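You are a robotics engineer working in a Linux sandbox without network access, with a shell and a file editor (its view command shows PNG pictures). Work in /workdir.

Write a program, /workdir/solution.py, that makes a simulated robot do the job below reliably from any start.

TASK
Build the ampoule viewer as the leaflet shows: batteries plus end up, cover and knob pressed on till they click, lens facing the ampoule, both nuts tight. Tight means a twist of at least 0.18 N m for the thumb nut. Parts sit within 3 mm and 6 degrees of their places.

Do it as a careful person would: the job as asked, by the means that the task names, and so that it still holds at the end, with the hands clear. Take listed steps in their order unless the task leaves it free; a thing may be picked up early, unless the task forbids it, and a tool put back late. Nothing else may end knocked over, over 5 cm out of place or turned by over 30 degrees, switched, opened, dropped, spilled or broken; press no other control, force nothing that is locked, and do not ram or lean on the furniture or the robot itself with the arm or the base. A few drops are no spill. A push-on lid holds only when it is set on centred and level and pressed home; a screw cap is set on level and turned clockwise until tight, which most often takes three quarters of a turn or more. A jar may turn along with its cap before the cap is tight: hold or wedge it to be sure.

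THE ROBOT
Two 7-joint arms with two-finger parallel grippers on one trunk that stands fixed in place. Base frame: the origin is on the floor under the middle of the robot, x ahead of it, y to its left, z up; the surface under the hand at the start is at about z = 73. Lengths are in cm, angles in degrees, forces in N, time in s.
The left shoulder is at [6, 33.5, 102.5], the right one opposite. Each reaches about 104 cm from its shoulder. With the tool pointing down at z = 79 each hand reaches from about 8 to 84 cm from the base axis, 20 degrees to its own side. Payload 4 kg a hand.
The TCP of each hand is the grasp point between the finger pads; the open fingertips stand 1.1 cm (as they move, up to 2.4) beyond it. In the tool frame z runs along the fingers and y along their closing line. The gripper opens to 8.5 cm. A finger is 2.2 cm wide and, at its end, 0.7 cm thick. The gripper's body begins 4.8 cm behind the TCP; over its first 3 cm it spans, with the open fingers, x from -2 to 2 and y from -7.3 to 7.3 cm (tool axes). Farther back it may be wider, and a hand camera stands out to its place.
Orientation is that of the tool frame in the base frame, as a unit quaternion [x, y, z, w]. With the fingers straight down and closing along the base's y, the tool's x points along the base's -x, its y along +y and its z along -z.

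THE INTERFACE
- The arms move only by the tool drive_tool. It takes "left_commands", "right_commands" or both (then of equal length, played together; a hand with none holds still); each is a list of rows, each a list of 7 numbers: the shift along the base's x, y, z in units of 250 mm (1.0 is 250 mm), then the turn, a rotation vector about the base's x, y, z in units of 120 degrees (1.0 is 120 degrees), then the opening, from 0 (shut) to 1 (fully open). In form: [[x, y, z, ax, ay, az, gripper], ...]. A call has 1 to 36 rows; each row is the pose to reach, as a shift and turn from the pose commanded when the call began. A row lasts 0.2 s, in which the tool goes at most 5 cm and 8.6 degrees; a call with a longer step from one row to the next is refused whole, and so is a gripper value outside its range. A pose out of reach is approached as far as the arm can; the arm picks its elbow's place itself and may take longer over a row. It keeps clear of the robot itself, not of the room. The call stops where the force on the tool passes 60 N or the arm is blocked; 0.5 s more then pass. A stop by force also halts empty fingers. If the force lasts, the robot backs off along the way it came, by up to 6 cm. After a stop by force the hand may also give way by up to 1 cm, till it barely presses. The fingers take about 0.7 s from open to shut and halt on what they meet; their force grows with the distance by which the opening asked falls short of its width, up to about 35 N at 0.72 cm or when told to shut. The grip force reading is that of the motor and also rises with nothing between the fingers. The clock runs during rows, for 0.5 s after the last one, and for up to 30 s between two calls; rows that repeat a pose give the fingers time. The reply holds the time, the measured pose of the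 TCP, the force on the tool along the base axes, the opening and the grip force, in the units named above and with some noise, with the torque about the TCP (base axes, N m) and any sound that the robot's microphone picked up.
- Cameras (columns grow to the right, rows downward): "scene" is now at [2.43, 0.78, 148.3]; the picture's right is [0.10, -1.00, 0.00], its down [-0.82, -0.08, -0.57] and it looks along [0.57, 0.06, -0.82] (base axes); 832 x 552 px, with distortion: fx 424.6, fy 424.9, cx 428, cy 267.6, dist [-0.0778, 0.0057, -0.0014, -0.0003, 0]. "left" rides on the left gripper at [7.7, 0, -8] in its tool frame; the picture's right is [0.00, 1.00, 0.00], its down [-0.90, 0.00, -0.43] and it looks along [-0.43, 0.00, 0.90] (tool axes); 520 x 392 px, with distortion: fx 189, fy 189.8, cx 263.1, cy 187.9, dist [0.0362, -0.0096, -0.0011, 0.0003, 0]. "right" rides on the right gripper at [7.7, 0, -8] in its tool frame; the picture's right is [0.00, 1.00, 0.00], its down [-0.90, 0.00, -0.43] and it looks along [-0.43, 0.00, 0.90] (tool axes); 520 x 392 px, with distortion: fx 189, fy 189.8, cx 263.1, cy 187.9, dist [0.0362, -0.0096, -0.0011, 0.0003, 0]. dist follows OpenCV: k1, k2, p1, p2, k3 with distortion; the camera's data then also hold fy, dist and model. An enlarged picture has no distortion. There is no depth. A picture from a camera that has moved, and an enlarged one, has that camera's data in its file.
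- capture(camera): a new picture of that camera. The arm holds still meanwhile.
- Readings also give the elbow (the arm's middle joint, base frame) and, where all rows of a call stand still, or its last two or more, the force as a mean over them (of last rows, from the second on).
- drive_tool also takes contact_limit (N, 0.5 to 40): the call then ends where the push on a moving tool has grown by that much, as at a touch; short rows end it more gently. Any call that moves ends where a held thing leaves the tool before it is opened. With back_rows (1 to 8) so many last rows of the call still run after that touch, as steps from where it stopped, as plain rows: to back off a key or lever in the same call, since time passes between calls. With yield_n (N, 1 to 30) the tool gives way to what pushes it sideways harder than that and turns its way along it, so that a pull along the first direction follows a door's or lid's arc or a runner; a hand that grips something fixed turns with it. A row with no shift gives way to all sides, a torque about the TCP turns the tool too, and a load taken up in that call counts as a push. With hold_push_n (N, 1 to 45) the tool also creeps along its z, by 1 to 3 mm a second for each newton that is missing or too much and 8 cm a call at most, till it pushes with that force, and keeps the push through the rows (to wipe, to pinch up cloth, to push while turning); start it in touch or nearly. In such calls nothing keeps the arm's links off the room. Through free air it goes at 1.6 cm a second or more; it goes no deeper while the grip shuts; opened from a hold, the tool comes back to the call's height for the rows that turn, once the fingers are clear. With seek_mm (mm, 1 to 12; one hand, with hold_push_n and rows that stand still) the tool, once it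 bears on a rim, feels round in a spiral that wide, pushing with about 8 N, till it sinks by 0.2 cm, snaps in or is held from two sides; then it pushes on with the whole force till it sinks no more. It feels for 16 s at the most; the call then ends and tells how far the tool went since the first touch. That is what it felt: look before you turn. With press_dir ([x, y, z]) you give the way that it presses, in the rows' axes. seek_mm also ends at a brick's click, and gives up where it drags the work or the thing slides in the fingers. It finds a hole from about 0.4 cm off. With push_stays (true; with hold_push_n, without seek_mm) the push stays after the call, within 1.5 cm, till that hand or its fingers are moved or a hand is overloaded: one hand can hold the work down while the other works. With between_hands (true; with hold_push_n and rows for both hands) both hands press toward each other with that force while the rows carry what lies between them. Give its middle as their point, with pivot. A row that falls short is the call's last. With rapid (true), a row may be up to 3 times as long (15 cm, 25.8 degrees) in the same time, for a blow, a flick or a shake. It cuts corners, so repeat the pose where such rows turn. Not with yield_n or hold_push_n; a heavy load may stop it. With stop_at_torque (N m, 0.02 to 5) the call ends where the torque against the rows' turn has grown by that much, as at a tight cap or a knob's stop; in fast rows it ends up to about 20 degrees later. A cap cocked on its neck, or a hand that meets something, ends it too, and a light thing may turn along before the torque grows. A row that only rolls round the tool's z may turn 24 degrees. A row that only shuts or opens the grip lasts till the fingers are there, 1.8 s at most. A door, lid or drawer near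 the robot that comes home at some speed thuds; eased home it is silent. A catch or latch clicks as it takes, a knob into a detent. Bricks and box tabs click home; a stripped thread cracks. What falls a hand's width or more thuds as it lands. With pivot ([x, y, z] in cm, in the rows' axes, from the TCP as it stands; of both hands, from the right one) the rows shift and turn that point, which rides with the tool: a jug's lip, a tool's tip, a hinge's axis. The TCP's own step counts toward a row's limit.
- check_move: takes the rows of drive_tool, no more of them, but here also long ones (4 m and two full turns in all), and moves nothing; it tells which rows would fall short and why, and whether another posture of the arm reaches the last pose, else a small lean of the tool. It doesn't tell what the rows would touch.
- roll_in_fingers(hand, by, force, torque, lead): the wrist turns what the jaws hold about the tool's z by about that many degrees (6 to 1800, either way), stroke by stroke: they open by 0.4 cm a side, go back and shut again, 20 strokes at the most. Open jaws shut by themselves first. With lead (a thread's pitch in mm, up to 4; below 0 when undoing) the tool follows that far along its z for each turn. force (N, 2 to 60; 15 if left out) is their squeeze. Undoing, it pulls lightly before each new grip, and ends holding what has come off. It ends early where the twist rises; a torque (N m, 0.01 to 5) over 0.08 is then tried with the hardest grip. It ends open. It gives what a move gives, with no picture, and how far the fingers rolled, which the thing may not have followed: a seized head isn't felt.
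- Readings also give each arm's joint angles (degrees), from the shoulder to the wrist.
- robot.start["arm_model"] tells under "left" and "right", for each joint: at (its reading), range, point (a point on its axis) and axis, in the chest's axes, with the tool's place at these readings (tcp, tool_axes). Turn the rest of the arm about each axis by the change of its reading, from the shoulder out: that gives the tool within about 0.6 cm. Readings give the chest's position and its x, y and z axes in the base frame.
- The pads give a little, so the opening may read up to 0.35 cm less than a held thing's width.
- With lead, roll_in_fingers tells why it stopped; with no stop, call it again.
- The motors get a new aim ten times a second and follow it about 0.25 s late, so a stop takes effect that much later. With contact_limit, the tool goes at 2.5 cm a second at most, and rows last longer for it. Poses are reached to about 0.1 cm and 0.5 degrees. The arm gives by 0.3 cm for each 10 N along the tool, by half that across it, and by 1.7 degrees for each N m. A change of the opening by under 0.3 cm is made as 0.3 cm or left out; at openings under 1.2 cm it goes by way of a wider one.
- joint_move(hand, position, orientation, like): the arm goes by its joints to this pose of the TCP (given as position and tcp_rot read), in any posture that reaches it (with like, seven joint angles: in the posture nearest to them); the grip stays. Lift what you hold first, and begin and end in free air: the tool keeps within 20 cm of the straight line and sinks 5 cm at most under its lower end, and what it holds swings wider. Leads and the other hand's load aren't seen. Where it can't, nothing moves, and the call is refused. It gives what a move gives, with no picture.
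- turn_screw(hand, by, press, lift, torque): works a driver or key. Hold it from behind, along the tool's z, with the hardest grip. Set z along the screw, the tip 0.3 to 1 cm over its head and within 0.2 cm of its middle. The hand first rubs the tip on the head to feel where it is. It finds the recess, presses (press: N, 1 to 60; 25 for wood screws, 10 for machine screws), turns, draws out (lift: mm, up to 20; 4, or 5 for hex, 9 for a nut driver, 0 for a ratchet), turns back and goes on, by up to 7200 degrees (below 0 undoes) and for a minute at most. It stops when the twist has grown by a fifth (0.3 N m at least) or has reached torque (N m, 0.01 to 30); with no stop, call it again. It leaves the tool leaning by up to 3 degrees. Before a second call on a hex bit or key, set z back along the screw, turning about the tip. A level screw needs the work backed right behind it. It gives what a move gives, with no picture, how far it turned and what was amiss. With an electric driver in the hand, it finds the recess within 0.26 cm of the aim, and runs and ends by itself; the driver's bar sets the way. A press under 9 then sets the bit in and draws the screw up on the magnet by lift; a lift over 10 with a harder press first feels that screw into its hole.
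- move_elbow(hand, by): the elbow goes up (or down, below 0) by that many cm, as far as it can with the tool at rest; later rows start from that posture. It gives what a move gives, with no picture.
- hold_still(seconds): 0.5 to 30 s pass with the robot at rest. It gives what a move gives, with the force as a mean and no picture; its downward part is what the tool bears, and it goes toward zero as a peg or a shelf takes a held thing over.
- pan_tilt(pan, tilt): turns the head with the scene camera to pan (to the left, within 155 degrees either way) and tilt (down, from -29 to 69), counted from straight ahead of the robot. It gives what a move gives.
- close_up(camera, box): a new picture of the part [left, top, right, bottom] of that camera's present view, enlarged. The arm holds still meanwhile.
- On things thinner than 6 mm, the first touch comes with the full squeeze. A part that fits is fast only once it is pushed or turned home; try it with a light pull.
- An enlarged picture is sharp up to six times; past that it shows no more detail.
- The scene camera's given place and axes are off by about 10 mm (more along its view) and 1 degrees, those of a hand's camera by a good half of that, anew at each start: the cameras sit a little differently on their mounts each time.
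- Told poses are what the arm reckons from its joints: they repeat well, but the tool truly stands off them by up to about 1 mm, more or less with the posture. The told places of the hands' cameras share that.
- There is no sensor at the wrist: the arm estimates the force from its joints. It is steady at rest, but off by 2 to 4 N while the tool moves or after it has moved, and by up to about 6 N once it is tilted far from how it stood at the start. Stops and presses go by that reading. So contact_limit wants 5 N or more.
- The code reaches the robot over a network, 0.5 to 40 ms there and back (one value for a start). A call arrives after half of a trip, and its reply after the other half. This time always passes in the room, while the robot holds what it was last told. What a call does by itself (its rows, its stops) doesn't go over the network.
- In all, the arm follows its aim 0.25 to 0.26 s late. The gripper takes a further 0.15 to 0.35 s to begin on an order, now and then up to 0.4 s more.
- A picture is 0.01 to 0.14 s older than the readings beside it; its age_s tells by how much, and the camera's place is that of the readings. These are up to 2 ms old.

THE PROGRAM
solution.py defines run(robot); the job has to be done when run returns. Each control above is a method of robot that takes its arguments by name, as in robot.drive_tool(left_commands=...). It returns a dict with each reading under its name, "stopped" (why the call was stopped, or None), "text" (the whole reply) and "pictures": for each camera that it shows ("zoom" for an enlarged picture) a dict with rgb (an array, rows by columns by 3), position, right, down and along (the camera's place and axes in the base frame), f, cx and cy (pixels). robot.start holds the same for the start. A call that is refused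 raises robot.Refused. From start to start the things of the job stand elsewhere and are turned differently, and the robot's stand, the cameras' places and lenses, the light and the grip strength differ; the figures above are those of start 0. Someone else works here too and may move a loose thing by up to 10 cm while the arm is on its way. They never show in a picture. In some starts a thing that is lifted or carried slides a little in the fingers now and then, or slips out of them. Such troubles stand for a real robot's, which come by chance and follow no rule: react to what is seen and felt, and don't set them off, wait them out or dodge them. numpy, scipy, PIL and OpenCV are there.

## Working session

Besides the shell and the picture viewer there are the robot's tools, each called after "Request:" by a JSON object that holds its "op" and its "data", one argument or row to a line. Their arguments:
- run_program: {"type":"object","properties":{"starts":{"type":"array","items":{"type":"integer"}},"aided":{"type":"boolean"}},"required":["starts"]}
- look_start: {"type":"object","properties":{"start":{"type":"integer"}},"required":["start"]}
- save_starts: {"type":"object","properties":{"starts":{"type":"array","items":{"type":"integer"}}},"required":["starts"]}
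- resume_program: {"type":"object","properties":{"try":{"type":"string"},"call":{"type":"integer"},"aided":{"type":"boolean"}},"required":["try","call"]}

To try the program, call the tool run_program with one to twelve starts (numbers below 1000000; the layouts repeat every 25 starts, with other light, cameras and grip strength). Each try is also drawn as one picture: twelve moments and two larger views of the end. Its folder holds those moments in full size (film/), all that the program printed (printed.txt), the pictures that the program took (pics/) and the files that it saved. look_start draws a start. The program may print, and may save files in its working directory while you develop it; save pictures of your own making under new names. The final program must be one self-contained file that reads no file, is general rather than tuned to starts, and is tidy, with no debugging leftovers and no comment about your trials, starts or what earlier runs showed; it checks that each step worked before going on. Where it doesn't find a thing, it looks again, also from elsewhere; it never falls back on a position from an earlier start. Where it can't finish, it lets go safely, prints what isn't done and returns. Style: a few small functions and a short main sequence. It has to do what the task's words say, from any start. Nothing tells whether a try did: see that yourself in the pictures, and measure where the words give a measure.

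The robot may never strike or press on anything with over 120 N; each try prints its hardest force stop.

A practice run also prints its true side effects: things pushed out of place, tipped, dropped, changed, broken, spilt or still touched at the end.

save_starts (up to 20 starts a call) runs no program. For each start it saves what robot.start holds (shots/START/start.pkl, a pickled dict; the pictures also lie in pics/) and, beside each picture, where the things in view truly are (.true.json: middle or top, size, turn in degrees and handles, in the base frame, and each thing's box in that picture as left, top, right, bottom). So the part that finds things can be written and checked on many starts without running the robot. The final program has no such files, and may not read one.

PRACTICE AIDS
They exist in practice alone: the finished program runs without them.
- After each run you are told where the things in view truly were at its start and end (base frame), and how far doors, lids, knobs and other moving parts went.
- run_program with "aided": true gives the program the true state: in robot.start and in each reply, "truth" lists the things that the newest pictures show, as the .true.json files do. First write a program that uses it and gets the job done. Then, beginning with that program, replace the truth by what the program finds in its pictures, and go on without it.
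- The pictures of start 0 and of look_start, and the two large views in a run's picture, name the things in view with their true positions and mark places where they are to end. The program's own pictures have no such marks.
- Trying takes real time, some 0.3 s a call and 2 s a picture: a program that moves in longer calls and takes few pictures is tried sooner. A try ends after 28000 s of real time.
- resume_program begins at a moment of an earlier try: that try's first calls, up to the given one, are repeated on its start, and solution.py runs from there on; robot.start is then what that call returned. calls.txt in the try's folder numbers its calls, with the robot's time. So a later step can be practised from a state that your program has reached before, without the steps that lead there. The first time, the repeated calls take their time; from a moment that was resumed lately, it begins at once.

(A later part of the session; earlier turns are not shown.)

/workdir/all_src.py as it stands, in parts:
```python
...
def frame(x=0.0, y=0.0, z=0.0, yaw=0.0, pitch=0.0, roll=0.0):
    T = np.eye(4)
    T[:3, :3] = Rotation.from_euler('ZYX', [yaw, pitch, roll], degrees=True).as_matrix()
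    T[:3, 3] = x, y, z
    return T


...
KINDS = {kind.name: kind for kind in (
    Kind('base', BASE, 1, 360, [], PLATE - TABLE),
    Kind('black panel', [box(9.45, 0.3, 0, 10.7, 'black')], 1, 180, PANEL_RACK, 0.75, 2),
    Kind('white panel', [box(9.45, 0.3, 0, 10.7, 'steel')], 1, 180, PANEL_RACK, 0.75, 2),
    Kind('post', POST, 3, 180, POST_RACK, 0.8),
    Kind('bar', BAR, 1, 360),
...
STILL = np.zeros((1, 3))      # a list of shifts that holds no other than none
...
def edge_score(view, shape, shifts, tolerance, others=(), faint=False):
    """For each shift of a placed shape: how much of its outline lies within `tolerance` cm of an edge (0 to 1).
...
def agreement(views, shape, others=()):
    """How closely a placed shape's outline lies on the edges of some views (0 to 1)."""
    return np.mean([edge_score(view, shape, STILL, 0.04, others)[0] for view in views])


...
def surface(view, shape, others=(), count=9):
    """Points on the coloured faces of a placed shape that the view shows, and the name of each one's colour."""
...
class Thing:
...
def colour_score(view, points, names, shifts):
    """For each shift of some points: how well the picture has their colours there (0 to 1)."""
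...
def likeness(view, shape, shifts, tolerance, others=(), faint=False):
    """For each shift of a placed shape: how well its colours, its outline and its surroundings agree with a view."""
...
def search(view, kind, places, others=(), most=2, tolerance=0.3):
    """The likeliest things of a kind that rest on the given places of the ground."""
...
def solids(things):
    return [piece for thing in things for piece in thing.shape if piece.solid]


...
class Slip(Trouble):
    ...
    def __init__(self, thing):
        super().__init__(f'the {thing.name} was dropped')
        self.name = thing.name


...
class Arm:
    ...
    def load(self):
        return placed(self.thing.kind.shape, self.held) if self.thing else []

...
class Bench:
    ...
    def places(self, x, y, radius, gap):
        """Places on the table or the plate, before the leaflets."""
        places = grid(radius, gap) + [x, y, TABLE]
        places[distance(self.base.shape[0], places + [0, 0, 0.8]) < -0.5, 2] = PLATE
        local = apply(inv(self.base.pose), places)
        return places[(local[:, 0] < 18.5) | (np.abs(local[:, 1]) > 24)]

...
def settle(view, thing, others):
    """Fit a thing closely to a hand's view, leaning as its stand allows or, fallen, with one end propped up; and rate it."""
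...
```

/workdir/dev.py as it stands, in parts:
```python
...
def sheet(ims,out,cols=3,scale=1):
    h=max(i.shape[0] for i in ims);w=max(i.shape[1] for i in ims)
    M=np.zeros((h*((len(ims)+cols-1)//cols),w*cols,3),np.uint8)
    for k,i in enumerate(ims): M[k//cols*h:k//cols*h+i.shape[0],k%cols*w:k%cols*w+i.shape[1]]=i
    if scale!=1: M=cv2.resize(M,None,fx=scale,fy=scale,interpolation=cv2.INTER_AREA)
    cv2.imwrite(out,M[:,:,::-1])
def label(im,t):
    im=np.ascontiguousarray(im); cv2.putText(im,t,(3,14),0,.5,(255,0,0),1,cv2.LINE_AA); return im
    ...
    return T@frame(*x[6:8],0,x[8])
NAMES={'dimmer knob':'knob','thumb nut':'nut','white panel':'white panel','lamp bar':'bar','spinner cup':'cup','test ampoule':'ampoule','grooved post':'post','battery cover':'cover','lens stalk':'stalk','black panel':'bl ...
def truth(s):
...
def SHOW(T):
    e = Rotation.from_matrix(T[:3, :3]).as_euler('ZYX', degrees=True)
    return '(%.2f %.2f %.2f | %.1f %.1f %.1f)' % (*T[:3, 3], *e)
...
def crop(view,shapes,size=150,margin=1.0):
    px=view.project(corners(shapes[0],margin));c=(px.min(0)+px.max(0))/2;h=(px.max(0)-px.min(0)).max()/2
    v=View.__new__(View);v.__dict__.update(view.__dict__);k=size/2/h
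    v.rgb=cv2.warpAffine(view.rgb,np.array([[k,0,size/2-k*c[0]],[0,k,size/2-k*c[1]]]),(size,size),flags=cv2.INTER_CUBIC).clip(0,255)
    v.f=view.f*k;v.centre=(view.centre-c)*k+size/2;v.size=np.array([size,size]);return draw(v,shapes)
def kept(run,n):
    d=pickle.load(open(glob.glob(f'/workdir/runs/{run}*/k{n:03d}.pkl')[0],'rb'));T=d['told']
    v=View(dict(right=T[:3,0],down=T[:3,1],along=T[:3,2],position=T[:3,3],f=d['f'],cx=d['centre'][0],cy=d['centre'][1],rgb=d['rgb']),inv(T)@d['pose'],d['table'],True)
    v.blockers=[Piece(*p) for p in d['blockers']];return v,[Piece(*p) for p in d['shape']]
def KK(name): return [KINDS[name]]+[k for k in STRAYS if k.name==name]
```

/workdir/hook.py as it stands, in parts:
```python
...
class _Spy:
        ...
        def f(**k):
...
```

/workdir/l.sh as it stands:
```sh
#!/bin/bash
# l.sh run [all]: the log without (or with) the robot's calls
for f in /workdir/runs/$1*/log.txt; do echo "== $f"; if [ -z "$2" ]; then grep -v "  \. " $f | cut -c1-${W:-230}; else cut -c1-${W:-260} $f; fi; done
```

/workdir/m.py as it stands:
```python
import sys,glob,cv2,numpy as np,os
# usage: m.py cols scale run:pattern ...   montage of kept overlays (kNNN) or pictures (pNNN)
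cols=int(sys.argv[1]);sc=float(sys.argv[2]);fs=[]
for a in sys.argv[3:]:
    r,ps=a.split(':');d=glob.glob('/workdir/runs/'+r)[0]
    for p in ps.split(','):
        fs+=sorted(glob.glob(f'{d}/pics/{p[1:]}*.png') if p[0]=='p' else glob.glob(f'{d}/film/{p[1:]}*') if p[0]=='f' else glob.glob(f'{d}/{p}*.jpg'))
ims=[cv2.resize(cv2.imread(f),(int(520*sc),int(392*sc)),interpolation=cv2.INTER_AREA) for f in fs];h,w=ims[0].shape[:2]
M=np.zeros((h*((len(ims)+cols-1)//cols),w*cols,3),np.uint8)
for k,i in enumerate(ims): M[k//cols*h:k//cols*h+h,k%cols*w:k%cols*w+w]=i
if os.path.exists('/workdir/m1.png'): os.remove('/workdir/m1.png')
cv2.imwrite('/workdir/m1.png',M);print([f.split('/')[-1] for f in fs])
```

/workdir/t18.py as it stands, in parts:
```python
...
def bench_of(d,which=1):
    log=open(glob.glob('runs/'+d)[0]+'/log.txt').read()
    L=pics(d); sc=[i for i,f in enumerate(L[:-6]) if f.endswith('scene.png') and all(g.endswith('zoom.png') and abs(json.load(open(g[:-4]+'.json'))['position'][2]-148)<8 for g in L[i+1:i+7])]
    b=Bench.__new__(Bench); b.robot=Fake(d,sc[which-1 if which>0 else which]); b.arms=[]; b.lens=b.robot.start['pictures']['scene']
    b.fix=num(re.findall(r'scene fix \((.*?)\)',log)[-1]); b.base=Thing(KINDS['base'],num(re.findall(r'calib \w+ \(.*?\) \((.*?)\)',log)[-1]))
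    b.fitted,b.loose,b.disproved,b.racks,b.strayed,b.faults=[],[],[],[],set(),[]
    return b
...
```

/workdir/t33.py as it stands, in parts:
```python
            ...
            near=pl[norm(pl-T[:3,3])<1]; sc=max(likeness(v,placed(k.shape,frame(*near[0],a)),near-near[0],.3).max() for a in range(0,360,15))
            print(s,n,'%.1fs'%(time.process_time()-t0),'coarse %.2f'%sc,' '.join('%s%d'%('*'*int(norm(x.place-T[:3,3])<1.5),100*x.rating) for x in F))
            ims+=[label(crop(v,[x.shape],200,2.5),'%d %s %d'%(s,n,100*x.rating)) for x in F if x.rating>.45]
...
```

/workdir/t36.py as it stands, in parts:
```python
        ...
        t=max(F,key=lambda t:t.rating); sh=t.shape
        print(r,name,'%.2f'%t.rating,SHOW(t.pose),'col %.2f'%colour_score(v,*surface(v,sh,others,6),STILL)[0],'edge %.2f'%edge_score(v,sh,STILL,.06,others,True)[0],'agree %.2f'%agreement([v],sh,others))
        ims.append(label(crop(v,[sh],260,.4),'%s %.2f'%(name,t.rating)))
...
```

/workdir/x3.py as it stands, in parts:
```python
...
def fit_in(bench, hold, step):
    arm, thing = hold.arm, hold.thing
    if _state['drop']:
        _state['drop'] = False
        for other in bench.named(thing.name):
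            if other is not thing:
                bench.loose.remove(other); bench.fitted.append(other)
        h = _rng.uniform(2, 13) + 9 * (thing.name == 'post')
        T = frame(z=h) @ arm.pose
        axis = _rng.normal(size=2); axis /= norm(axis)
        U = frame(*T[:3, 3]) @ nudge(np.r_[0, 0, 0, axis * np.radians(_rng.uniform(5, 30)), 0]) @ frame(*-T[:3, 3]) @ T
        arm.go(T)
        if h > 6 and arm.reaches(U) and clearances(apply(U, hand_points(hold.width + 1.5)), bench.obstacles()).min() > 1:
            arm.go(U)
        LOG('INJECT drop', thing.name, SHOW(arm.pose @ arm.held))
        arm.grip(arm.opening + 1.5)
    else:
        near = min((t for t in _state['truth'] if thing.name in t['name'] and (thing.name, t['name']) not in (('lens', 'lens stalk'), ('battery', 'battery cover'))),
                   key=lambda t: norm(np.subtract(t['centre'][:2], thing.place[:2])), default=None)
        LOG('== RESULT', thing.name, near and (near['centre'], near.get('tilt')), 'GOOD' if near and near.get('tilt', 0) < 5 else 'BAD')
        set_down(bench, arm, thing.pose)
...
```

```bash
cd /workdir; for s in 100 102; do W=150 ./l.sh 022_start$s | grep -E "INJECT|TROUBLE|TRUTH|==|sweep.*\[\(|plan .*_|Error|line|real time" | awk '{k=$0; sub(/^\[[0-9]+\] /,"",k); if (!(k in seen)) print; seen[k]=1}' | sed "s/TROUBLE the//; s/INJECT drop/DROP/; s/cost [0-9.]* w [0-9.]*//; s/grooved post/p/g; s/ was dropped//"; done
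```

```text
== /workdir/runs/022_start100/log.txt
[56] DROP battery (65.73 29.09 81.93 | 89.8 0.2 0.1)
[57]  battery
[60] TRUTH [('battery', [68.8, 32.2, 74.3], 90, 138.0), ('battery', [35.6, 32.1, 75.5], 0, -1.0), ('battery cover', [61.5, -19.0, 74.4], 0, -102.0)]
[168] TROUBLE no hand can take the battery
[177] plan battery_ left  (68.93 32.15 75.54 | -42.8 -20.0 180.0) (26.33 21.75 75.53 | -180.0 -20.0 -180.0)
[196] plan battery_ right  (26.65 21.19 75.48 | 90.0 -55.0 -180.0) (25.48 2.84 76.05 | 165.0 35.0 180.0)
[222] == RESULT battery ([26.8, 2.5, 75.5], 0) GOOD
[240] DROP knob (67.45 -24.71 79.94 | -134.8 -0.1 -0.2)
[241]  knob
[244] TRUTH [('dimmer knob', [67.9, -25.0, 73.9], 0, -58.0)]
[258] == RESULT knob ([67.9, -25.0, 73.9], 0) GOOD
[275] DROP cover (61.38 -19.07 78.77 | -101.8 0.1 0.0)
[276]  cover
[279] TRUTH [('battery cover', [61.5, -19.0, 74.4], 0, -104.0)]
[293] == RESULT cover ([61.5, -19.0, 74.4], 0) GOOD
[310] DROP stalk (61.61 -25.16 80.33 | -105.0 0.1 0.1)
[311]  stalk
[314] TRUTH [('lens stalk', [63.1, -27.1, 73.6], 90, -144.0)]
[322] plan stalk_ right  (63.04 -27.29 75.65 | 126.0 -0.0 -180.0) (26.65 22.53 75.65 | 90.0 0.0 180.0)
[341] plan stalk_ right  (26.65 21.15 75.50 | 90.0 -55.0 180.0) (30.81 23.02 76.42 | 165.0 35.0 180.0)
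[350]  right arm was held up on its way
[363] TRUTH [('lens stalk', [26.6, 22.7, 73.6], 90, 179.0)]
[371] plan stalk_ right  (26.09 21.27 75.51 | 88.6 -55.0 180.0) (30.81 23.02 76.42 | 165.0 35.0 180.0)
[393] TRUTH [('lens stalk', [26.8, 22.7, 73.6], 90, 175.0)]
[401] plan stalk_ right  (26.19 21.39 75.51 | 86.0 -55.0 -180.0) (30.81 23.02 76.42 | 165.0 35.0 180.0)
[423] TRUTH [('lens stalk', [27.0, 22.8, 73.6], 90, 175.0)]
[431] plan stalk_ right  (26.42 21.46 75.51 | 85.2 -55.0 -180.0) (30.81 23.02 76.42 | 165.0 35.0 180.0)
[433]  stalk is not where it was seen
[448] == RESULT stalk FAILED
[457] DROP cup (37.66 2.44 87.72 | -44.3 -4.8 -12.6)
[458]  cup
[461] TRUTH [('spinner cup', [35.5, -8.8, 74.6], 90, -39.0)]
[482] plan cup_ right  (35.32 -8.86 75.83 | 50.7 -0.0 180.0) (28.65 22.46 75.83 | 90.0 0.0 -180.0)
[579] plan cup_ right  (28.65 21.17 75.73 | 90.0 -55.0 -180.0) (35.66 1.96 75.82 | -150.0 35.0 -180.0)
[583]  fingers did not get round the cup
[586] TRUTH [('spinner cup', [29.4, 22.7, 74.6], 90, 1.0)]
[594] plan cup_ right  (28.49 21.78 75.53 | 60.0 -55.0 180.0) (35.66 1.96 75.87 | -150.0 35.0 -180.0)
[607] plan cup_ right  (28.48 21.78 75.53 | 60.0 -55.0 180.0) (35.66 1.96 75.87 | -150.0 35.0 -180.0)
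[620] plan cup_ right  (28.46 21.77 75.53 | 60.0 -55.0 180.0) (35.66 1.96 75.87 | -150.0 35.0 -180.0)
[625] == RESULT cup FAILED
[633] DROP ampoule (45.56 -20.70 81.09 | -30.4 0.0 0.1)
[634]  ampoule
[637] TRUTH [('test ampoule', [46.4, -21.0, 77.1], 0, -58.0)]
[651] == RESULT ampoule ([46.4, -21.0, 77.1], 0) GOOD
[671] DROP lens (36.30 13.87 85.44 | -0.7 -13.2 11.3)
[672]  lens
[675] TRUTH [('lens stalk', [27.3, 23.0, 73.6], 90, 176.0), ('magnifying lens', [36.4, 13.5, 76.3], 0, 1.0)]
[689] == RESULT lens ([36.4, 13.5, 76.3], 0) GOOD
[707] DROP nut (56.51 -9.28 78.42 | 105.0 0.0 -0.5)
[708]  nut
[711] TRUTH [('thumb nut', [56.7, -9.3, 73.7], 0, -13.0), ('thumb nut', [75.7, -7.7, 73.7], 0, 14.0)]
[725] == RESULT nut ([56.7, -9.3, 73.7], 0) GOOD
[743] DROP post (49.76 25.63 95.11 | 87.2 5.9 -0.9)
[744]  post
[747] TRUTH [('p', [50.3, 37.9, 79.4], 0, -92.0), ('p', [50.1, 32.3, 79.4], 0, -92.0), ('p', [38.9, 29.3, 74.0], 90, 
[755] TROUBLE no hand can take the post
[804] == RESULT post FAILED
[805] real time 3362.952 cpu 1068.266
== /workdir/runs/022_start102/log.txt
[38] DROP battery (51.24 32.09 89.34 | 87.9 -24.6 10.0)
[39]  battery
[42] TRUTH [('battery', [74.3, 18.8, 75.5], 0, 130.0), ('battery', [48.1, 27.9, 74.3], 90, 127.0), ('battery cover', [70.6, -15.5, 74.4], 0, -38.0)]
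[53] plan battery_ right  (49.43 29.02 75.84 | 38.6 -19.7 -180.0) (26.88 17.72 75.83 | 90.0 -20.0 -180.0)
[57] plan battery_ left  (48.61 28.21 75.60 | 37.1 -0.3 180.0) (34.88 -17.49 75.60 | -90.0 0.0 180.0)
[61] plan battery_ right  (47.15 27.19 75.60 | 127.1 -30.0 -179.6) (26.97 16.73 75.56 | -180.0 -30.0 -180.0)
[65] plan battery_ right  (48.17 27.67 75.69 | 128.3 -30.0 179.5) (26.97 16.73 75.56 | -180.0 -30.0 -180.0)
[164] plan battery_ right  (26.88 16.18 75.48 | 90.0 -55.0 -180.0) (25.70 2.82 76.05 | 165.0 35.0 180.0)
[175] TRUTH [('battery', [74.3, 18.8, 75.5], 0, 130.0), ('battery', [26.8, 18.8, 74.3], 90, -178.0), ('battery cover', [70.6, -15.5, 74.4], 0, -38.0)]
[183] plan battery_ right  (26.91 18.14 75.48 | 91.8 -55.0 -180.0) (25.70 2.82 76.05 | 165.0 35.0 180.0)
[208] == RESULT battery ([26.6, 2.6, 75.5], 0) GOOD
[226] DROP knob (45.29 -23.60 83.35 | 44.9 2.1 -6.7)
[227]  knob
[230] TRUTH [('dimmer knob', [50.5, -28.5, 74.1], 86, 180.0)]
[261] plan knob_ right  (50.64 -28.64 75.77 | 3.9 10.0 180.0) (28.88 22.47 75.78 | 90.0 10.0 180.0)
[265] plan knob_ right  (49.95 -28.40 75.80 | 170.7 -10.0 180.0) (28.22 22.51 75.80 | 180.0 -10.0 180.0)
[284] plan knob_ left  (28.88 24.86 75.22 | -90.0 -65.0 -180.0) (30.88 21.35 76.30 | -90.0 25.0 -180.0)
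[305] plan knob_ right  (31.80 20.96 75.51 | 120.0 -55.0 -180.0) (29.27 22.94 75.80 | 165.0 35.0 180.0)
[314]  right arm was held up on its way
[326] TRUTH [('dimmer knob', [30.8, 22.6, 73.9], 180, 159.0)]
[334] plan knob_ right  (31.78 21.05 75.49 | 120.0 -55.0 -180.0) (29.27 22.94 75.80 | 165.0 35.0 180.0)
[355] TRUTH [('dimmer knob', [30.8, 22.6, 73.9], 180, 144.0)]
[363] plan knob_ right  (31.75 21.12 75.49 | 120.0 -55.0 -180.0) (29.27 22.94 75.80 | 165.0 35.0 180.0)
[384] TRUTH [('dimmer knob', [30.8, 22.7, 73.9], 180, 144.0)]
[392] plan knob_ right  (31.74 21.21 75.49 | 120.0 -55.0 -180.0) (29.27 22.94 75.80 | 165.0 35.0 180.0)
[413] TRUTH [('dimmer knob', [30.7, 22.7, 73.9], 180, 144.0)]
[421] plan knob_ right  (31.67 21.23 75.49 | 120.0 -55.0 -180.0) (29.27 22.94 75.80 | 165.0 35.0 180.0)
[442] TRUTH [('dimmer knob', [30.7, 22.7, 73.9], 180, 143.0)]
[442] == RESULT knob FAILED
[450] DROP cover (70.76 -15.56 87.59 | -38.2 0.1 0.1)
[451]  cover
[454] TRUTH [('battery cover', [70.6, -15.5, 74.4], 0, -41.0)]
[468] == RESULT cover ([70.6, -15.5, 74.4], 0) GOOD
[486] DROP stalk (55.06 -7.50 88.27 | -76.4 17.6 -9.5)
[487]  stalk
[490] TRUTH [('lens stalk', [54.3, -8.3, 75.0], 0, 58.0)]
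[504] == RESULT stalk ([54.3, -8.3, 75.0], 0) GOOD
[523] sweep cup 69.877 7.509 [('(74.40 13.06 73.00 | 0.0 0.0 -0.0)', 0.51)]
[531] DROP cup (74.43 12.97 80.51 | 135.3 -0.0 0.1)
[532]  cup
[535] TRUTH [('spinner cup', [74.0, 12.6, 74.4], 0, 108.0)]
[549] == RESULT cup ([74.0, 12.6, 74.4], 0) GOOD
[568] DROP ampoule (28.51 11.41 87.98 | -30.3 -14.1 -0.6)
[569]  ampoule
[572] TRUTH [('test ampoule', [25.1, 7.0, 73.7], 91, -36.0)]
[580] plan ampoule_ left  (28.13 10.62 75.64 | -128.0 0.0 180.0) (38.88 -17.70 75.64 | -90.0 0.0 180.0)
[584] plan ampoule_ left  (26.50 8.83 75.61 | -127.7 0.5 -180.0) (38.88 -17.70 75.64 | -90.0 0.0 180.0)
[602] plan ampoule_ right  (38.88 -19.44 75.23 | 90.0 -65.0 180.0) (26.16 -16.26 76.23 | 120.0 25.0 180.0)
[606] plan ampoule_ right  (38.93 -18.53 75.13 | 91.6 -65.6 180.0) (26.16 -16.26 76.23 | 120.0 25.0 180.0)
[630] == RESULT ampoule ([26.7, -17.4, 76.7], 0) GOOD
[649] sweep lens 69.877 7.509 [('(74.91 1.35 73.00 | 89.0 -0.0 -0.0)', 0.66)]
[659] DROP lens (74.73 1.87 88.51 | 89.0 -7.2 3.9)
[660]  lens
[663] TRUTH [('lens stalk', [54.3, -8.3, 75.0], 0, 58.0), ('magnifying lens', [75.4, 0.8, 73.8], 96, -121.0)]
[674] TROUBLE no hand can take the lens
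[691] sweep lens 69.877 7.509 [('(73.79 19.52 73.00 | -124.6 -0.0 0.0)', 0.59)]
[712] sweep lens 69.877 7.509 [('(75.56 2.86 73.00 | 134.8 0.0 -0.0)', 0.33)]
[720] sweep lens 39.877 7.509 [('(23.10 3.77 73.00 | -16.2 0.0 -0.0)', 0.33)]
[729] sweep lens 69.877 -24.491 [('(54.65 -29.59 73.00 | 19.9 -0.0 -0.0)', 0.37)]
[733] TROUBLE no lens is to be seen
[752] sweep lens 69.877 7.509 [('(74.59 1.24 73.00 | 149.6 0.0 -0.0)', 0.57)]
[771] sweep lens 69.877 7.509 [('(73.87 19.64 73.00 | -125.2 0.0 0.0)', 0.6)]
[774] == RESULT lens FAILED
[782] DROP nut (35.40 9.97 85.11 | 60.1 0.2 0.1)
[783]  nut
[786] TRUTH [('thumb nut', [35.4, 9.9, 73.7], 0, -93.0), ('thumb nut', [32.0, -6.8, 73.7], 0, -22.0)]
[800] == RESULT nut ([35.4, 9.9, 73.7], 0) GOOD
[818] DROP post (37.42 37.22 97.01 | 117.8 7.9 -4.1)
[819]  post
[822] TRUTH [('p', [42.8, 33.6, 74.2], 90, 179.0), ('p', [38.7, 33.1, 79.4], 0, -59.0), ('p', [41.4, 28.2, 79.4], 0, 
[830] TROUBLE no hand can take the post
[868] plan post_ left  (47.68 11.55 77.36 | -102.0 -10.0 -180.0) (38.88 -18.16 75.76 | -90.0 -10.0 180.0)
[873] == RESULT post FAILED
[874] real time 3909.865 cpu 1566.618
```

```bash
cd /workdir && W=260 ./l.sh 022_start100 all | awk -F'[][]' '($2>=341 && $2<=362)' | grep -v "aim error" | cut -c1-260; echo; W=260 ./l.sh 022_start102 all | awk -F'[][]' '($2>=305 && $2<=316)' | cut -c1-260
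```

```text
[341] plan stalk_ right cost 15.897 w 1.2 (26.65 21.15 75.50 | 90.0 -55.0 180.0) (30.81 23.02 76.42 | 165.0 35.0 180.0)
[342]   . drive r  33r t 754.6 [26.72, 21.12, 81.54] F [-0.6, 2.4, -0.3] w 2.75 0.1 j7 163.7 
[343] inspect stalk (26.65 22.53 73.00 | -90.0 0.0 0.0) -> (26.63 22.53 73.00 | -94.8 0.0 -0.0) 0.38 [1:0.38 0:0.39 0:0.24 0:0.09 1:0.40 1:0.00 1:0.00]
[344]   . drive r  4r t 757.6 [26.63, 21.24, 79.03] F [0.6, 1.3, 0.5] w 2.75 0.1 j7 161.0 
[345]   . drive r {'contact_limit': 8} 7r t 759.5 [26.67, 21.13, 75.66] F [0.2, 3.2, 0.7] w 2.75 0.1 j7 157.4 
[346]   . drive r  4r t 761.4 [26.69, 21.1, 75.66] F [0.4, 3.3, 0.6] w 1.19 30.0 j7 157.4 
[346] gripped stalk -0.01 30.0 (-0.03 -0.07 0.10 | 0.1 -0.2 0.2)
[347] hold stalk S (-0.00 0.07 0.01 | 0.7 0.0 0.7) 0.57 0.69 
[348]   . drive r  5r t 763.1 [26.67, 21.1, 78.64] F [-1.1, 0.9, -0.2] w 1.19 30.6 j7 155.7 
[349]   . drive r  34r t 767.5 [28.78, 22.1, 94.05] F [-0.5, 2.5, -1.1] w 1.19 30.5 j7 85.7 
[350]   . drive r  8r t 773.0 [30.66, 22.85, 80.83] F [-0.5, 1.2, -1.2] w 1.19 30.6 j7 49.2 
[350] TROUBLE the right arm was held up on its way
[352]   . drive r  32r t 779.9 [26.64, 21.09, 79.14] F [0.0, 1.3, -0.4] w 1.19 30.5 j7 5.2 
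[353] hold stalk  (-0.00 0.00 0.02 | -0.1 0.0 0.0) 0.66 0.62 
[354]   . drive r  3r t 781.7 [26.65, 21.19, 78.43] F [-0.3, 0.9, -0.2] w 1.19 30.4 j7 5.8 
[355]   . drive r {'contact_limit': 8} 5r t 783.2 [26.76, 21.11, 77.14] F [0.5, 2.8, -1.1] w 1.19 30.4 j7 6.6 
[356]   . drive r {'contact_limit': 8} 3r t 784.3 [26.64, 21.14, 76.52] F [1.2, 2.9, -1.3] w 1.19 30.4 j7 6.9 
[357]   . drive r {'contact_limit': 8} 7r t 786.2 [26.65, 21.18, 75.68] F [0.6, 1.6, 1.2] w 1.19 30.5 j7 7.5 
[358]   . drive r {'contact_limit': 8} 5r t 787.6 [26.67, 21.16, 75.68] F [0.1, 1.9, 2.6] w 1.19 30.2 j7 7.5 stopped in row 5 (right hand): the force on the tool changed by as much as was asked; the commanded pose now lies on the row's line, as far along as th
[358] stopped stalk (-0.01 0.00 -0.00 | -0.1 -0.2 0.1)
[359]   . drive r  4r t 789.4 [26.67, 21.16, 75.69] F [0.0, 2.5, 1.4] w 2.15 0.1 j7 7.5 
[360]   . drive r  5r t 790.9 [26.67, 21.15, 80.18] F [1.2, 1.7, -0.8] w 2.15 0.1 j7 5.2 
[361]   . drive r  33r t 798.4 [26.1, -69.97, 104.01] F [-0.3, 0.4, -1.2] w 2.15 0.1 j7 -42.4 
[362]   . joint r {'position': [26.0, -70.0, 104.0], 'like': [-65, 15, -10, 90, 5, 75, 125], 'orientation': [0.8191520442889917, 0.5735764363510462, -5.015859645267624e-17, 3.512142734218271e-17]}  t 810.1 [25.98, -69.97, 103.97] F [1.6, 1.0, 0.1] w 2.15 0.1 j

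[305] plan knob_ right cost 14.153 w 2.14 (31.80 20.96 75.51 | 120.0 -55.0 -180.0) (29.27 22.94 75.80 | 165.0 35.0 180.0)
[306]   . drive r  33r t 705.0 [31.72, 21.03, 81.6] F [-4.8, -0.2, 2.2] w 3.73 0.1 j7 140.6 
[307] inspect knob (30.93 22.46 73.02 | 0.0 0.0 0.0) -> (30.96 22.45 73.03 | 0.0 -0.0 -0.0) 0.868 [2:0.87 0:0.76 1:0.42 2:0.87]
[308]   . drive r  4r t 707.5 [31.67, 20.97, 79.15] F [-3.5, -1.0, 0.8] w 3.73 0.1 j7 144.1 
[309]   . drive r {'contact_limit': 8} 8r t 709.6 [31.72, 20.93, 75.49] F [-3.2, -0.7, 0.8] w 3.73 0.0 j7 148.7 
[310]   . drive r  4r t 711.6 [31.74, 20.92, 75.54] F [-4.1, 0.1, 0.9] w 2.19 22.7 j7 148.4 
[310] gripped knob 0.05 22.7 (0.05 -0.02 0.01 | 0.4 0.2 -0.1)
[311] hold knob S (-0.07 0.03 -0.01 | -0.3 0.2 -0.3) 0.7 0.79 
[312]   . drive r  5r t 713.3 [31.71, 20.9, 78.52] F [-2.7, -0.7, 1.0] w 2.19 22.2 j7 144.9 
[313]   . drive r  32r t 720.3 [29.23, 22.94, 86.7] F [-0.2, -1.1, 1.4] w 2.19 22.3 j7 74.0 
[314]   . drive r  4r t 721.0 [29.22, 22.94, 86.73] F [-0.4, -1.0, 1.6] w 2.19 22.4 j7 74.0 
[314] TROUBLE the right arm was held up on its way
[316]   . drive r  28r t 727.2 [31.74, 20.96, 79.06] F [-3.8, -0.3, 1.5] w 2.19 22.3 j7 134.8 
```

```bash
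cd /workdir && grep -l check_move *.py runs/*/solution.py 2>/dev/null | head; grep -rh -i -m3 "fall short\|would fall\|reach" runs/00*/printed.txt runs/01[0-5]*/printed.txt 2>/dev/null | cut -c1-420 | head -8; W=260 ./l.sh 021_start80 all | awk -F'[][]' '($2>=717 && $2<=720) || ($2>=746 && $2<=750)' | cut -c1-200; W=200 ./l.sh 022_start100 | awk -F'[][]' '($2>=60 && $2<=177) || ($2>=461 && $2<=596)' | grep -E "plan|TROUB|insp|gripped" | cut -c1-170
```

```text
runs/003_start1/solution.py
runs/014_start27/solution.py
left hand would fall short: row 1 (row 1: joint 4 at its end (1 is at the shoulder); short by 13.3 cm and 0.0 degrees; no clear posture reaches the last pose from here)
left hand would fall short: row 4, 5 (row 4: joint 1 at its end (1 is at the shoulder); short by 2.0 cm and 0.0 degrees; another posture of the arm reaches the last pose)
left hand out of reach, approached as far as the arm can: row 4 (row 4: joint 1 at its end (1 is at the shoulder); short by 2.0 cm and 0.0 degrees)
[717] hold stalk S (-0.03 -0.03 0.01 | -0.6 0.0 -0.3) 0.51 0.72 
[718]   . drive l  5r t 1418.4 [36.95, 3.98, 78.46] F [-0.5, -3.1, 0.7] w 1.16 16.4 j7 175.4 
[719]   . drive l  33r t 1422.8 [36.09, 2.87, 93.78] F [-0.8, -0.5, 0.4] w 1.16 15.8 j7 152.5 
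[720]   . drive l  7r t 1425.5 [35.59, 2.12, 85.74] F [-1.5, -1.3, -0.6] w 1.16 15.7 j7 155.4 
[720] TROUBLE the left arm was held up on its way
[746] hold stalk S (0.08 -0.03 0.02 | 0.3 0.1 -0.3) 0.45 0.75 
[747]   . drive l  5r t 1494.1 [37.54, 3.76, 78.45] F [-1.1, -2.6, -0.6] w 1.2 19.2 j7 174.8 
[748]   . drive l  32r t 1498.0 [36.18, 2.58, 93.85] F [-1.3, -0.3, 0.8] w 1.2 19.5 j7 141.6 
[749]   . drive l  8r t 1503.0 [35.29, 1.75, 79.78] F [0.2, -2.6, 0.6] w 1.2 19.3 j7 62.0 
[750] hold stalk  (-0.01 -0.00 0.00 | -0.0 -0.0 0.0) 0.68 0.62 
[69] plan bar left cost 3.896 w 5.0 (70.38 44.20 75.39 | -161.0 -0.0 180.0) (26.65 -17.47 75.39 | 180.0 0.0 180.0)
[71] inspect bar (70.38 44.20 73.00 | 19.0 0.0 0.0) -> (70.36 44.05 73.00 | 19.1 0.0 0.0) 0.878 [0:0.88 0:0.88]
[74] gripped bar -0.01 40.5 (-0.03 -0.01 -0.03 | 0.0 -0.2 -0.3)
[168] TROUBLE no hand can take the battery
[177] plan battery_ left cost 10.242 w 5.01 (68.93 32.15 75.54 | -42.8 -20.0 180.0) (26.33 21.75 75.53 | -180.0 -20.0 -180.0)
[469] plan stalk right cost 0.176 w 1.2 (47.14 -1.81 79.15 | 165.0 -0.0 -180.0) (36.65 2.53 77.55 | 135.0 0.0 180.0)
[471] inspect stalk (47.14 -1.81 74.60 | -0.0 0.0 -0.0) -> (47.83 -1.94 74.60 | -0.0 -0.0 -0.0) 0.262 [0:0.14 0:0.02 0:0.25 0:0.26]
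[471] TROUBLE the stalk is not where it was seen
[482] plan cup_ right cost 3.843 w 3.17 (35.32 -8.86 75.83 | 50.7 -0.0 180.0) (28.65 22.46 75.83 | 90.0 0.0 -180.0)
[484] inspect cup (35.36 -8.81 73.00 | -129.3 0.0 0.0) -> (35.41 -8.82 73.00 | -129.0 -0.0 -0.0) 0.729 [1:0.73 0:0.39 1:0.73 1:0.45 2:0.39]
[487] gripped cup -0.01 33.1 (-0.04 0.00 -0.03 | 0.2 0.0 0.1)
[579] plan cup_ right cost 17.861 w 3.17 (28.65 21.17 75.73 | 90.0 -55.0 -180.0) (35.66 1.96 75.82 | -150.0 35.0 -180.0)
[581] inspect cup (28.65 22.53 73.00 | -90.0 0.0 0.0) -> (29.31 22.60 73.01 | -88.6 0.0 -0.0) 0.643 [1:0.27 0:0.26 0:0.09 1:0.64 1:0.29 1:0.23 2:0.30 2:0.09]
[583] gripped cup 1.5 0.9 (-0.37 -0.05 0.17 | -0.3 -0.4 -0.3)
[583] TROUBLE the fingers did not get round the cup
[594] plan cup_ right cost 13.676 w 3.17 (28.49 21.78 75.53 | 60.0 -55.0 180.0) (35.66 1.96 75.87 | -150.0 35.0 -180.0)
[596] TROUBLE the right arm was held up on its way
```

```bash
cd /workdir && python3 m.py 4 0.75 022_start100:k581,k596,k343,k433 022_start102:k55,k59,k63,k67; python3 - <<'EOF'
import cv2,glob,numpy as np
m=cv2.imread('/workdir/m1.png')
ims=[cv2.imread(sorted(glob.glob(f'/workdir/runs/022_start{s}/pics/*scene.png'),key=lambda f:int(f.split('/')[-1].split('_')[0]))[-1]) for s in (100,102)]
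row=np.hstack([cv2.resize(i[100:520,60:780],(780,455)) for i in ims])
cv2.imwrite('/workdir/m1.png',np.vstack([m,row]))
EOF
```

```text
['k581_inspect_cup.jpg', 'k343_inspect_stalk.jpg', 'k433_inspect_stalk.jpg', 'k551_hold_cup.jpg', 'k590_hold_ampoule.jpg', 'k593_hold_ampoule.jpg', 'k632_hold_ampoule.jpg', 'k672_inspect_lens.jpg']
```

View /workdir/m1.png

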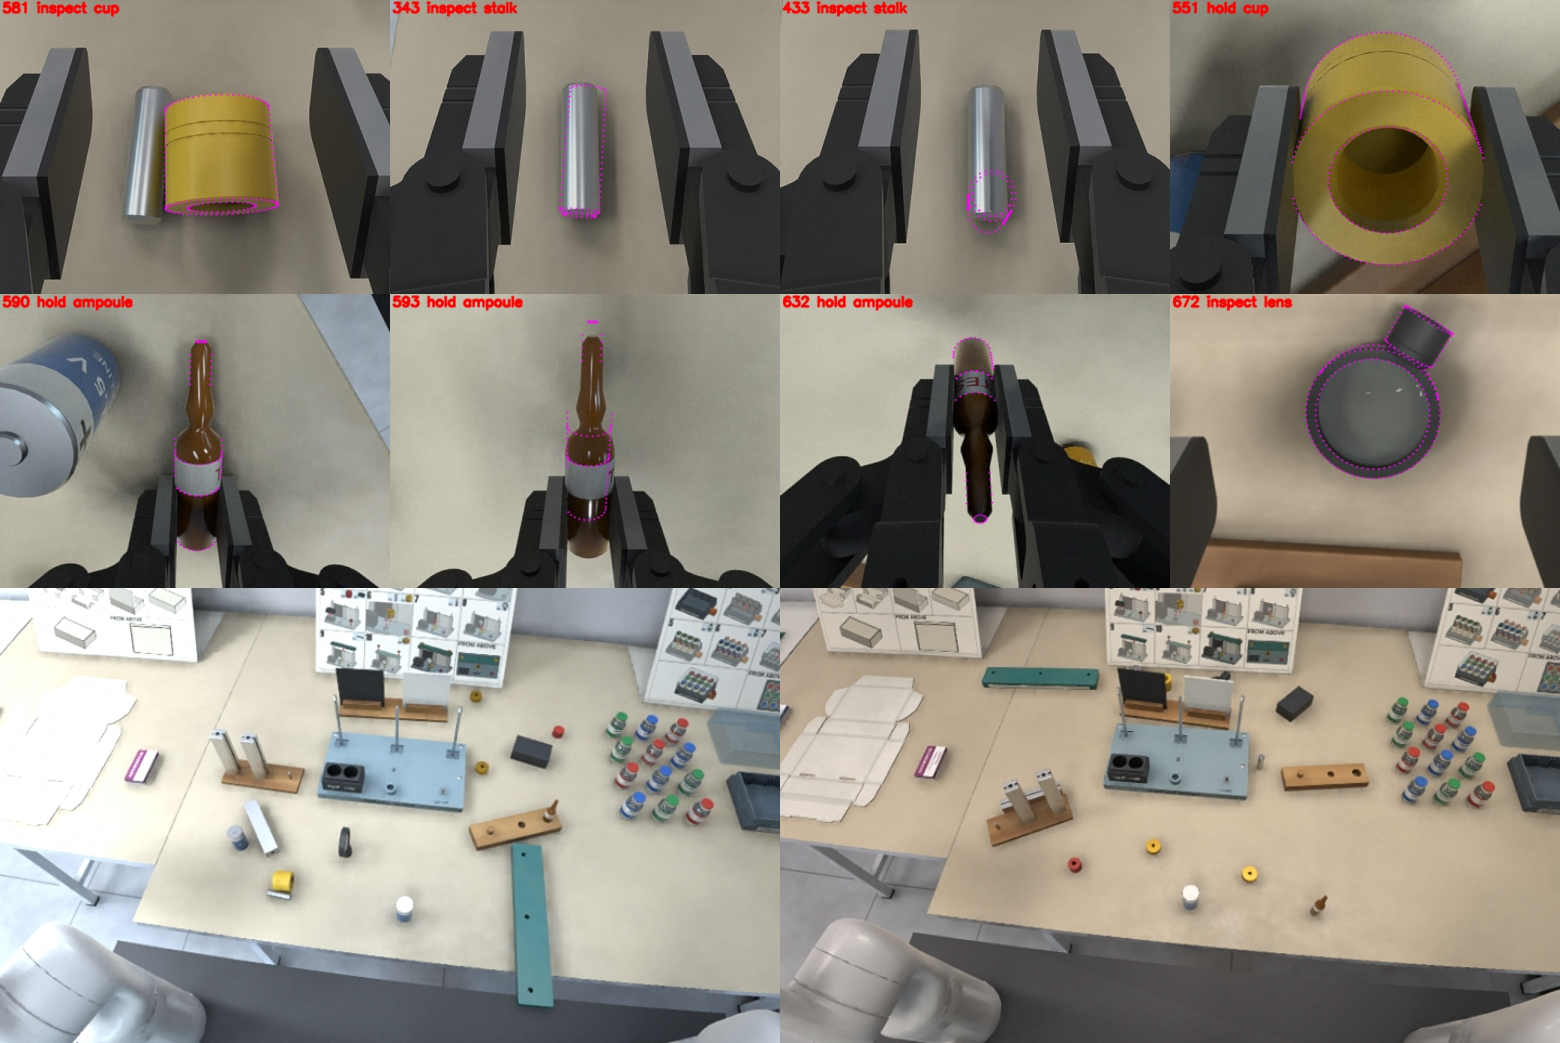

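```bash
cd /workdir && W=330 ./l.sh 022_start100 all | awk -F'[][]' '($2>=595 && $2<=597) || ($2>=608 && $2<=609)' | cut -c1-330; W=230 ./l.sh 022_start102 all | awk -F'[][]' '($2>=165 && $2<=172)' | cut -c1-230;  W=200 ./l.sh 022_start102 | awk -F'[][]' '($2>=53 && $2<=76) || ($2>=580 && $2<=610)' | grep -E "insp|gripped|hold|stuck" | cut -c1-200; python3 - <<'EOF'
import pickle,glob
s=pickle.load(open(glob.glob('/workdir/shots/*/start.pkl')[0],'rb'))
m=s['arm_model']['right']
print({k:(v if k!='joints' else [(j['range'],j['point']) for j in v]) for k,v in m.items()} if isinstance(m,dict) else m)
EOF
```

```text
[595]   . drive r  33r t 1379.4 [28.66, 21.87, 86.0] F [-0.9, 0.9, 0.0] w 4.67 0.0 j7 152.5 
[596]   . drive r  2r t 1380.1 [28.64, 21.88, 86.04] F [-1.1, 1.1, -0.1] w 4.67 0.1 j7 152.5 
[596] TROUBLE the right arm was held up on its way
[608]   . drive r  33r t 1427.9 [28.64, 21.79, 86.9] F [-1.4, 1.4, -0.4] w 4.67 0.1 j7 152.3 
[609]   . drive r  2r t 1428.7 [28.65, 21.78, 86.75] F [0.9, 1.9, -0.8] w 4.67 0.1 j7 152.2 
[609] TROUBLE the right arm was held up on its way
[165]   . drive r  31r t 343.8 [26.86, 16.26, 81.46] F [-3.5, -3.2, 1.5] w 4.08 0.1 j7 170.7 
[166] inspect battery (26.88 17.51 73.00 | -90.0 0.0 0.0) -> (27.10 17.48 72.86 | -89.1 -1.0 -0.0) 0.551 [1:0.43 0:0.28 0:0.14 0:0.10 1:0.55 1:0.19 1:0.26 2:0.25 2:0.11 2:0.16]
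[167]   . drive r  4r t 348.5 [26.95, 16.23, 78.97] F [-2.9, -1.5, 1.5] w 4.08 0.0 j7 169.4 
[168]   . drive r {'contact_limit': 8} 8r t 350.7 [26.99, 16.22, 75.46] F [-2.2, -1.4, 1.5] w 4.08 0.0 j7 164.5 
[169]   . drive r  4r t 352.9 [26.99, 16.21, 75.46] F [-2.5, -1.3, 1.5] w 2.51 25.8 j7 164.5 
[169] gripped battery -0.02 25.8 (0.00 -0.01 0.04 | 0.1 -0.1 0.1)
[170] hold battery S (0.00 -0.00 -0.00 | -0.2 0.1 -0.0) 0.77 0.71 
[171]   . drive r  5r t 354.7 [26.93, 16.25, 78.46] F [-3.2, -3.4, -0.5] w 2.51 25.6 j7 162.3 
[172]   . drive r  33r t 356.3 [27.02, 16.18, 85.64] F [-2.5, -1.8, 1.1] w 1.43 0.1 j7 157.5 stopped in row 4 (right hand): the held thing left the tool; the commanded pose is now the measured one
[172] TROUBLE the battery was dropped
[55] inspect battery (49.25 28.88 73.01 | -141.4 -0.3 -0.0) -> (48.62 28.22 73.01 | 37.1 -0.3 -0.0) 0.476 [1:0.28 0:0.30 0:0.03 0:0.00 1:0.48 1:0.44 1:0.31 2:0.00 2:0.06 2:0.02]
[59] inspect battery (48.62 28.22 73.01 | 37.1 -0.3 -0.0) -> (47.70 27.72 73.04 | -142.7 -0.3 0.0) 0.514 [1:0.40 0:0.03 0:0.00 1:0.51 1:0.00 2:0.05 2:0.02]
[63] inspect battery (47.70 27.72 73.04 | -142.7 -0.3 0.0) -> (48.75 28.23 73.14 | -142.0 0.4 -0.0) 0.773 [1:0.32 0:0.00 0:0.17 0:0.02 1:0.77 1:0.60 2:0.00 2:0.00 2:0.13]
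[67] inspect battery (48.75 28.23 73.14 | -142.0 0.4 -0.0) -> (48.71 28.23 73.24 | -142.3 0.6 -0.0) 0.785 [1:0.78 0:0.00 0:0.18 0:0.08 1:0.78 1:0.61 2:0.00 2:0.19 2:0.00]
[70] gripped battery -0.04 25.0 (0.03 0.02 0.02 | 0.0 0.1 -0.0)
[71] hold battery S (-0.01 -0.00 0.00 | 0.4 0.0 -0.0) 0.75 0.74 
[74] hold battery  (-0.00 -0.01 0.01 | 0.2 0.0 -0.1) 0.83 0.74 
[582] inspect ampoule (28.25 10.78 73.00 | -128.0 0.0 -0.0) -> (26.64 9.01 72.97 | -127.7 0.5 0.0) 0.591 [2:0.27 0:0.21 2:0.59 2:0.25]
[586] inspect ampoule (26.64 9.01 72.97 | -127.7 0.5 0.0) -> (26.74 9.10 72.86 | -128.2 1.5 -0.0) 0.624 [2:0.62 0:0.07 0:0.20 0:0.15 2:0.62]
[589] gripped ampoule -0.04 17.4 (0.02 0.02 -0.02 | -0.1 0.3 -0.1)
[590] hold ampoule S (0.03 0.01 0.00 | -0.0 -0.0 0.1) 0.26 0.21 
[593] hold ampoule  (0.00 -0.00 -1.82 | -0.5 0.0 -0.0) 0.37 0.37 SLID
[604] inspect ampoule (38.88 -17.49 73.00 | -90.0 0.0 0.0) -> (38.87 -16.55 72.93 | -88.4 0.6 0.0) 0.665 [2:0.24 0:0.13 0:0.24 0:0.11 2:0.66 2:0.24 2:0.15]
[608] inspect ampoule (38.87 -16.55 72.93 | -88.4 0.6 0.0) -> (38.89 -16.55 72.87 | -88.5 1.0 -0.0) 0.658 [2:0.66 0:0.19 2:0.66]
{'at': [-1.74, 19.97, -42.37, 76.92, 13.39, 87.93, 140.62], 'range': [[-175.0, 175.0], [-126.0, 126.0], [-175.0, 175.0], [2.0, 145.0], [-175.0, 175.0], [-117.0, 117.0], [-175.0, 175.0]], 'point': [[6.0, -33.0, -12.84], [5.98, -33.54, 0.0], [13.15, -34.39, 19.77], [19.94, -34.13, 39.69], [35.67, -20.44, 39.15], [43.85, -13.72, 38.8], [43.89, -13.69, 22.05]], 'axis': [[0.0, 0.0, 1.0], [0.0303, 0.9995, 0.0], [-0.3414, 0.0103, -0.9399], [-0.6108, 0.7576, 0.2302], [-0.7732, -0.6333, 0.0331], [-0.6337, 0.7736, -0.0013], [-0.0032, -0.001, 1.0]], 'slides': [False, False, False, False, False, False, False], 'tcp': [43.93, -13.68, 7.85], 'tool_axes': [[-1.0, 0.0009, -0.0032],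 [0.0009, 1.0, 0.001], [0.0032, 0.001, -1.0]]}
```

```bash
cd /workdir && cat > t38.py <<'EOF'
from t18 import *
import dev; dev.LOG=lambda *a:None
ims=[]
for r,n,name,i,T in (('022_start102',55,'battery',1,frame(48.73,28.23,73,-142)),('022_start102',59,'battery',1,frame(48.73,28.23,73,-142)),('022_start102',166,'battery',1,frame(27.1,17.48,73,-89)),('022_start100',343,'stalk',1,frame(26.65,22.53,73,-90)),('022_start100',433,'stalk',1,frame(27.2,22.9,73,-94)),('022_start100',324,'stalk',1,frame(63.04,-27.29,73,-54)),('022_start102',582,'ampoule',2,frame(26.7,9.05,73,-128)),('022_start102',263,'knob',1,frame(50.5,-28.5,73,0))):
    b=bench_of(r); b.strayed=set(KINDS); v,_=kept(r,n); others=solids([b.base]); k=KK(name)[i]
    t=settle(v,Thing(k,T),others); sh=t.shape; P,N=surface(v,sh,others,6)
    print(r,n,name,'%.2f'%t.rating,SHOW(t.pose),{str(c):round(float(colour_score(v,P[N==c],N[N==c],STILL)[0]),2) for c in set(N)},'edge %.2f'%edge_score(v,sh,STILL,.06,others,True)[0],'agree %.2f'%agreement([v],sh,others),'coarse %.2f'%likeness(v,sh,STILL,.15)[0])
    ims.append(label(crop(v,[sh],250,1),'%s %.2f'%(name,t.rating)))
    F=search(v,k,b.places(*T[:2,3],2.5,.2),others,3,.15); print('    ',[(SHOW(f.pose),round(float(f.rating),2)) for f in F])
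sheet(ims,'m1.png',4)
EOF
OMP_NUM_THREADS=1 python3 t38.py
```

```text
022_start102 55 battery 0.58 (48.74 28.28 73.02 | -143.3 3.1 -0.0) {'blue': 1.0} edge 0.66 agree 0.56 coarse 0.77
     [('(48.61 28.21 73.00 | 37.0 -0.0 0.0)', 0.54), ('(45.90 26.21 73.00 | 36.1 -0.0 0.0)', 0.13), ('(49.09 26.17 73.00 | 125.7 0.0 -0.0)', 0.27)]
022_start102 59 battery 0.56 (48.57 28.33 73.04 | -143.1 1.8 -0.0) {'blue': 1.0} edge 0.63 agree 0.57 coarse 0.77
     [('(48.50 28.32 73.00 | -142.1 0.0 0.0)', 0.53), ('(45.80 26.19 73.00 | 38.7 0.0 -0.0)', 0.11)]
022_start102 166 battery 0.55 (27.10 17.46 72.88 | -89.1 -1.3 0.0) {'blue': 1.0} edge 0.63 agree 0.63 coarse 0.85
     [('(27.12 17.51 73.00 | -89.5 0.0 0.0)', 0.55), ('(29.00 15.86 73.00 | 179.7 -0.0 0.0)', 0.19), ('(28.89 18.53 73.00 | -131.9 0.0 -0.0)', 0.07)]
022_start100 343 stalk 0.41 (26.62 22.55 73.00 | -95.4 0.0 -0.0) {'pale': 1.0} edge 0.47 agree 0.37 coarse 0.77
     [('(26.61 22.55 73.00 | -95.8 -0.0 -0.0)', 0.41), ('(23.95 21.75 73.00 | -90.0 0.0 0.0)', 0.0), ('(24.81 23.51 73.00 | -36.7 0.0 0.0)', 0.25)]
022_start100 433 stalk 0.31 (27.17 22.80 73.00 | -95.1 -0.0 0.0) {'pale': 1.0} edge 0.35 agree 0.41 coarse 0.65
     [('(27.16 22.69 73.00 | -95.1 -0.0 0.0)', 0.33), ('(29.54 22.48 73.00 | -94.0 0.0 0.0)', 0.0), ('(28.68 21.13 73.00 | 172.4 0.0 0.0)', 0.38)]
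022_start100 324 stalk 0.32 (63.02 -27.12 73.00 | -54.0 -0.0 -0.0) {'pale': 1.0} edge 0.36 agree 0.41 coarse 0.42
     [('(62.91 -27.39 73.00 | 124.9 0.0 -0.0)', 0.27), ('(62.68 -24.99 73.00 | 81.6 -0.0 0.0)', 0.29), ('(64.73 -30.16 73.00 | -153.4 -0.0 0.0)', 0.05)]
022_start102 582 ampoule 0.59 (26.64 9.02 72.96 | -127.7 0.7 0.0) {'clear': 1.0, 'amber': 0.92} edge 0.73 agree 0.78 coarse 0.86
     [('(26.64 8.98 73.00 | -127.9 0.0 0.0)', 0.61)]
022_start102 263 knob 0.30 (50.65 -28.44 72.99 | -0.9 -0.0 -0.0) {'red': 0.95} edge 0.36 agree 0.35 coarse 0.65
     [('(50.59 -28.53 73.00 | 82.0 -0.0 0.0)', 0.53), ('(51.19 -28.47 73.00 | 85.7 0.0 0.0)', 0.23)]
```

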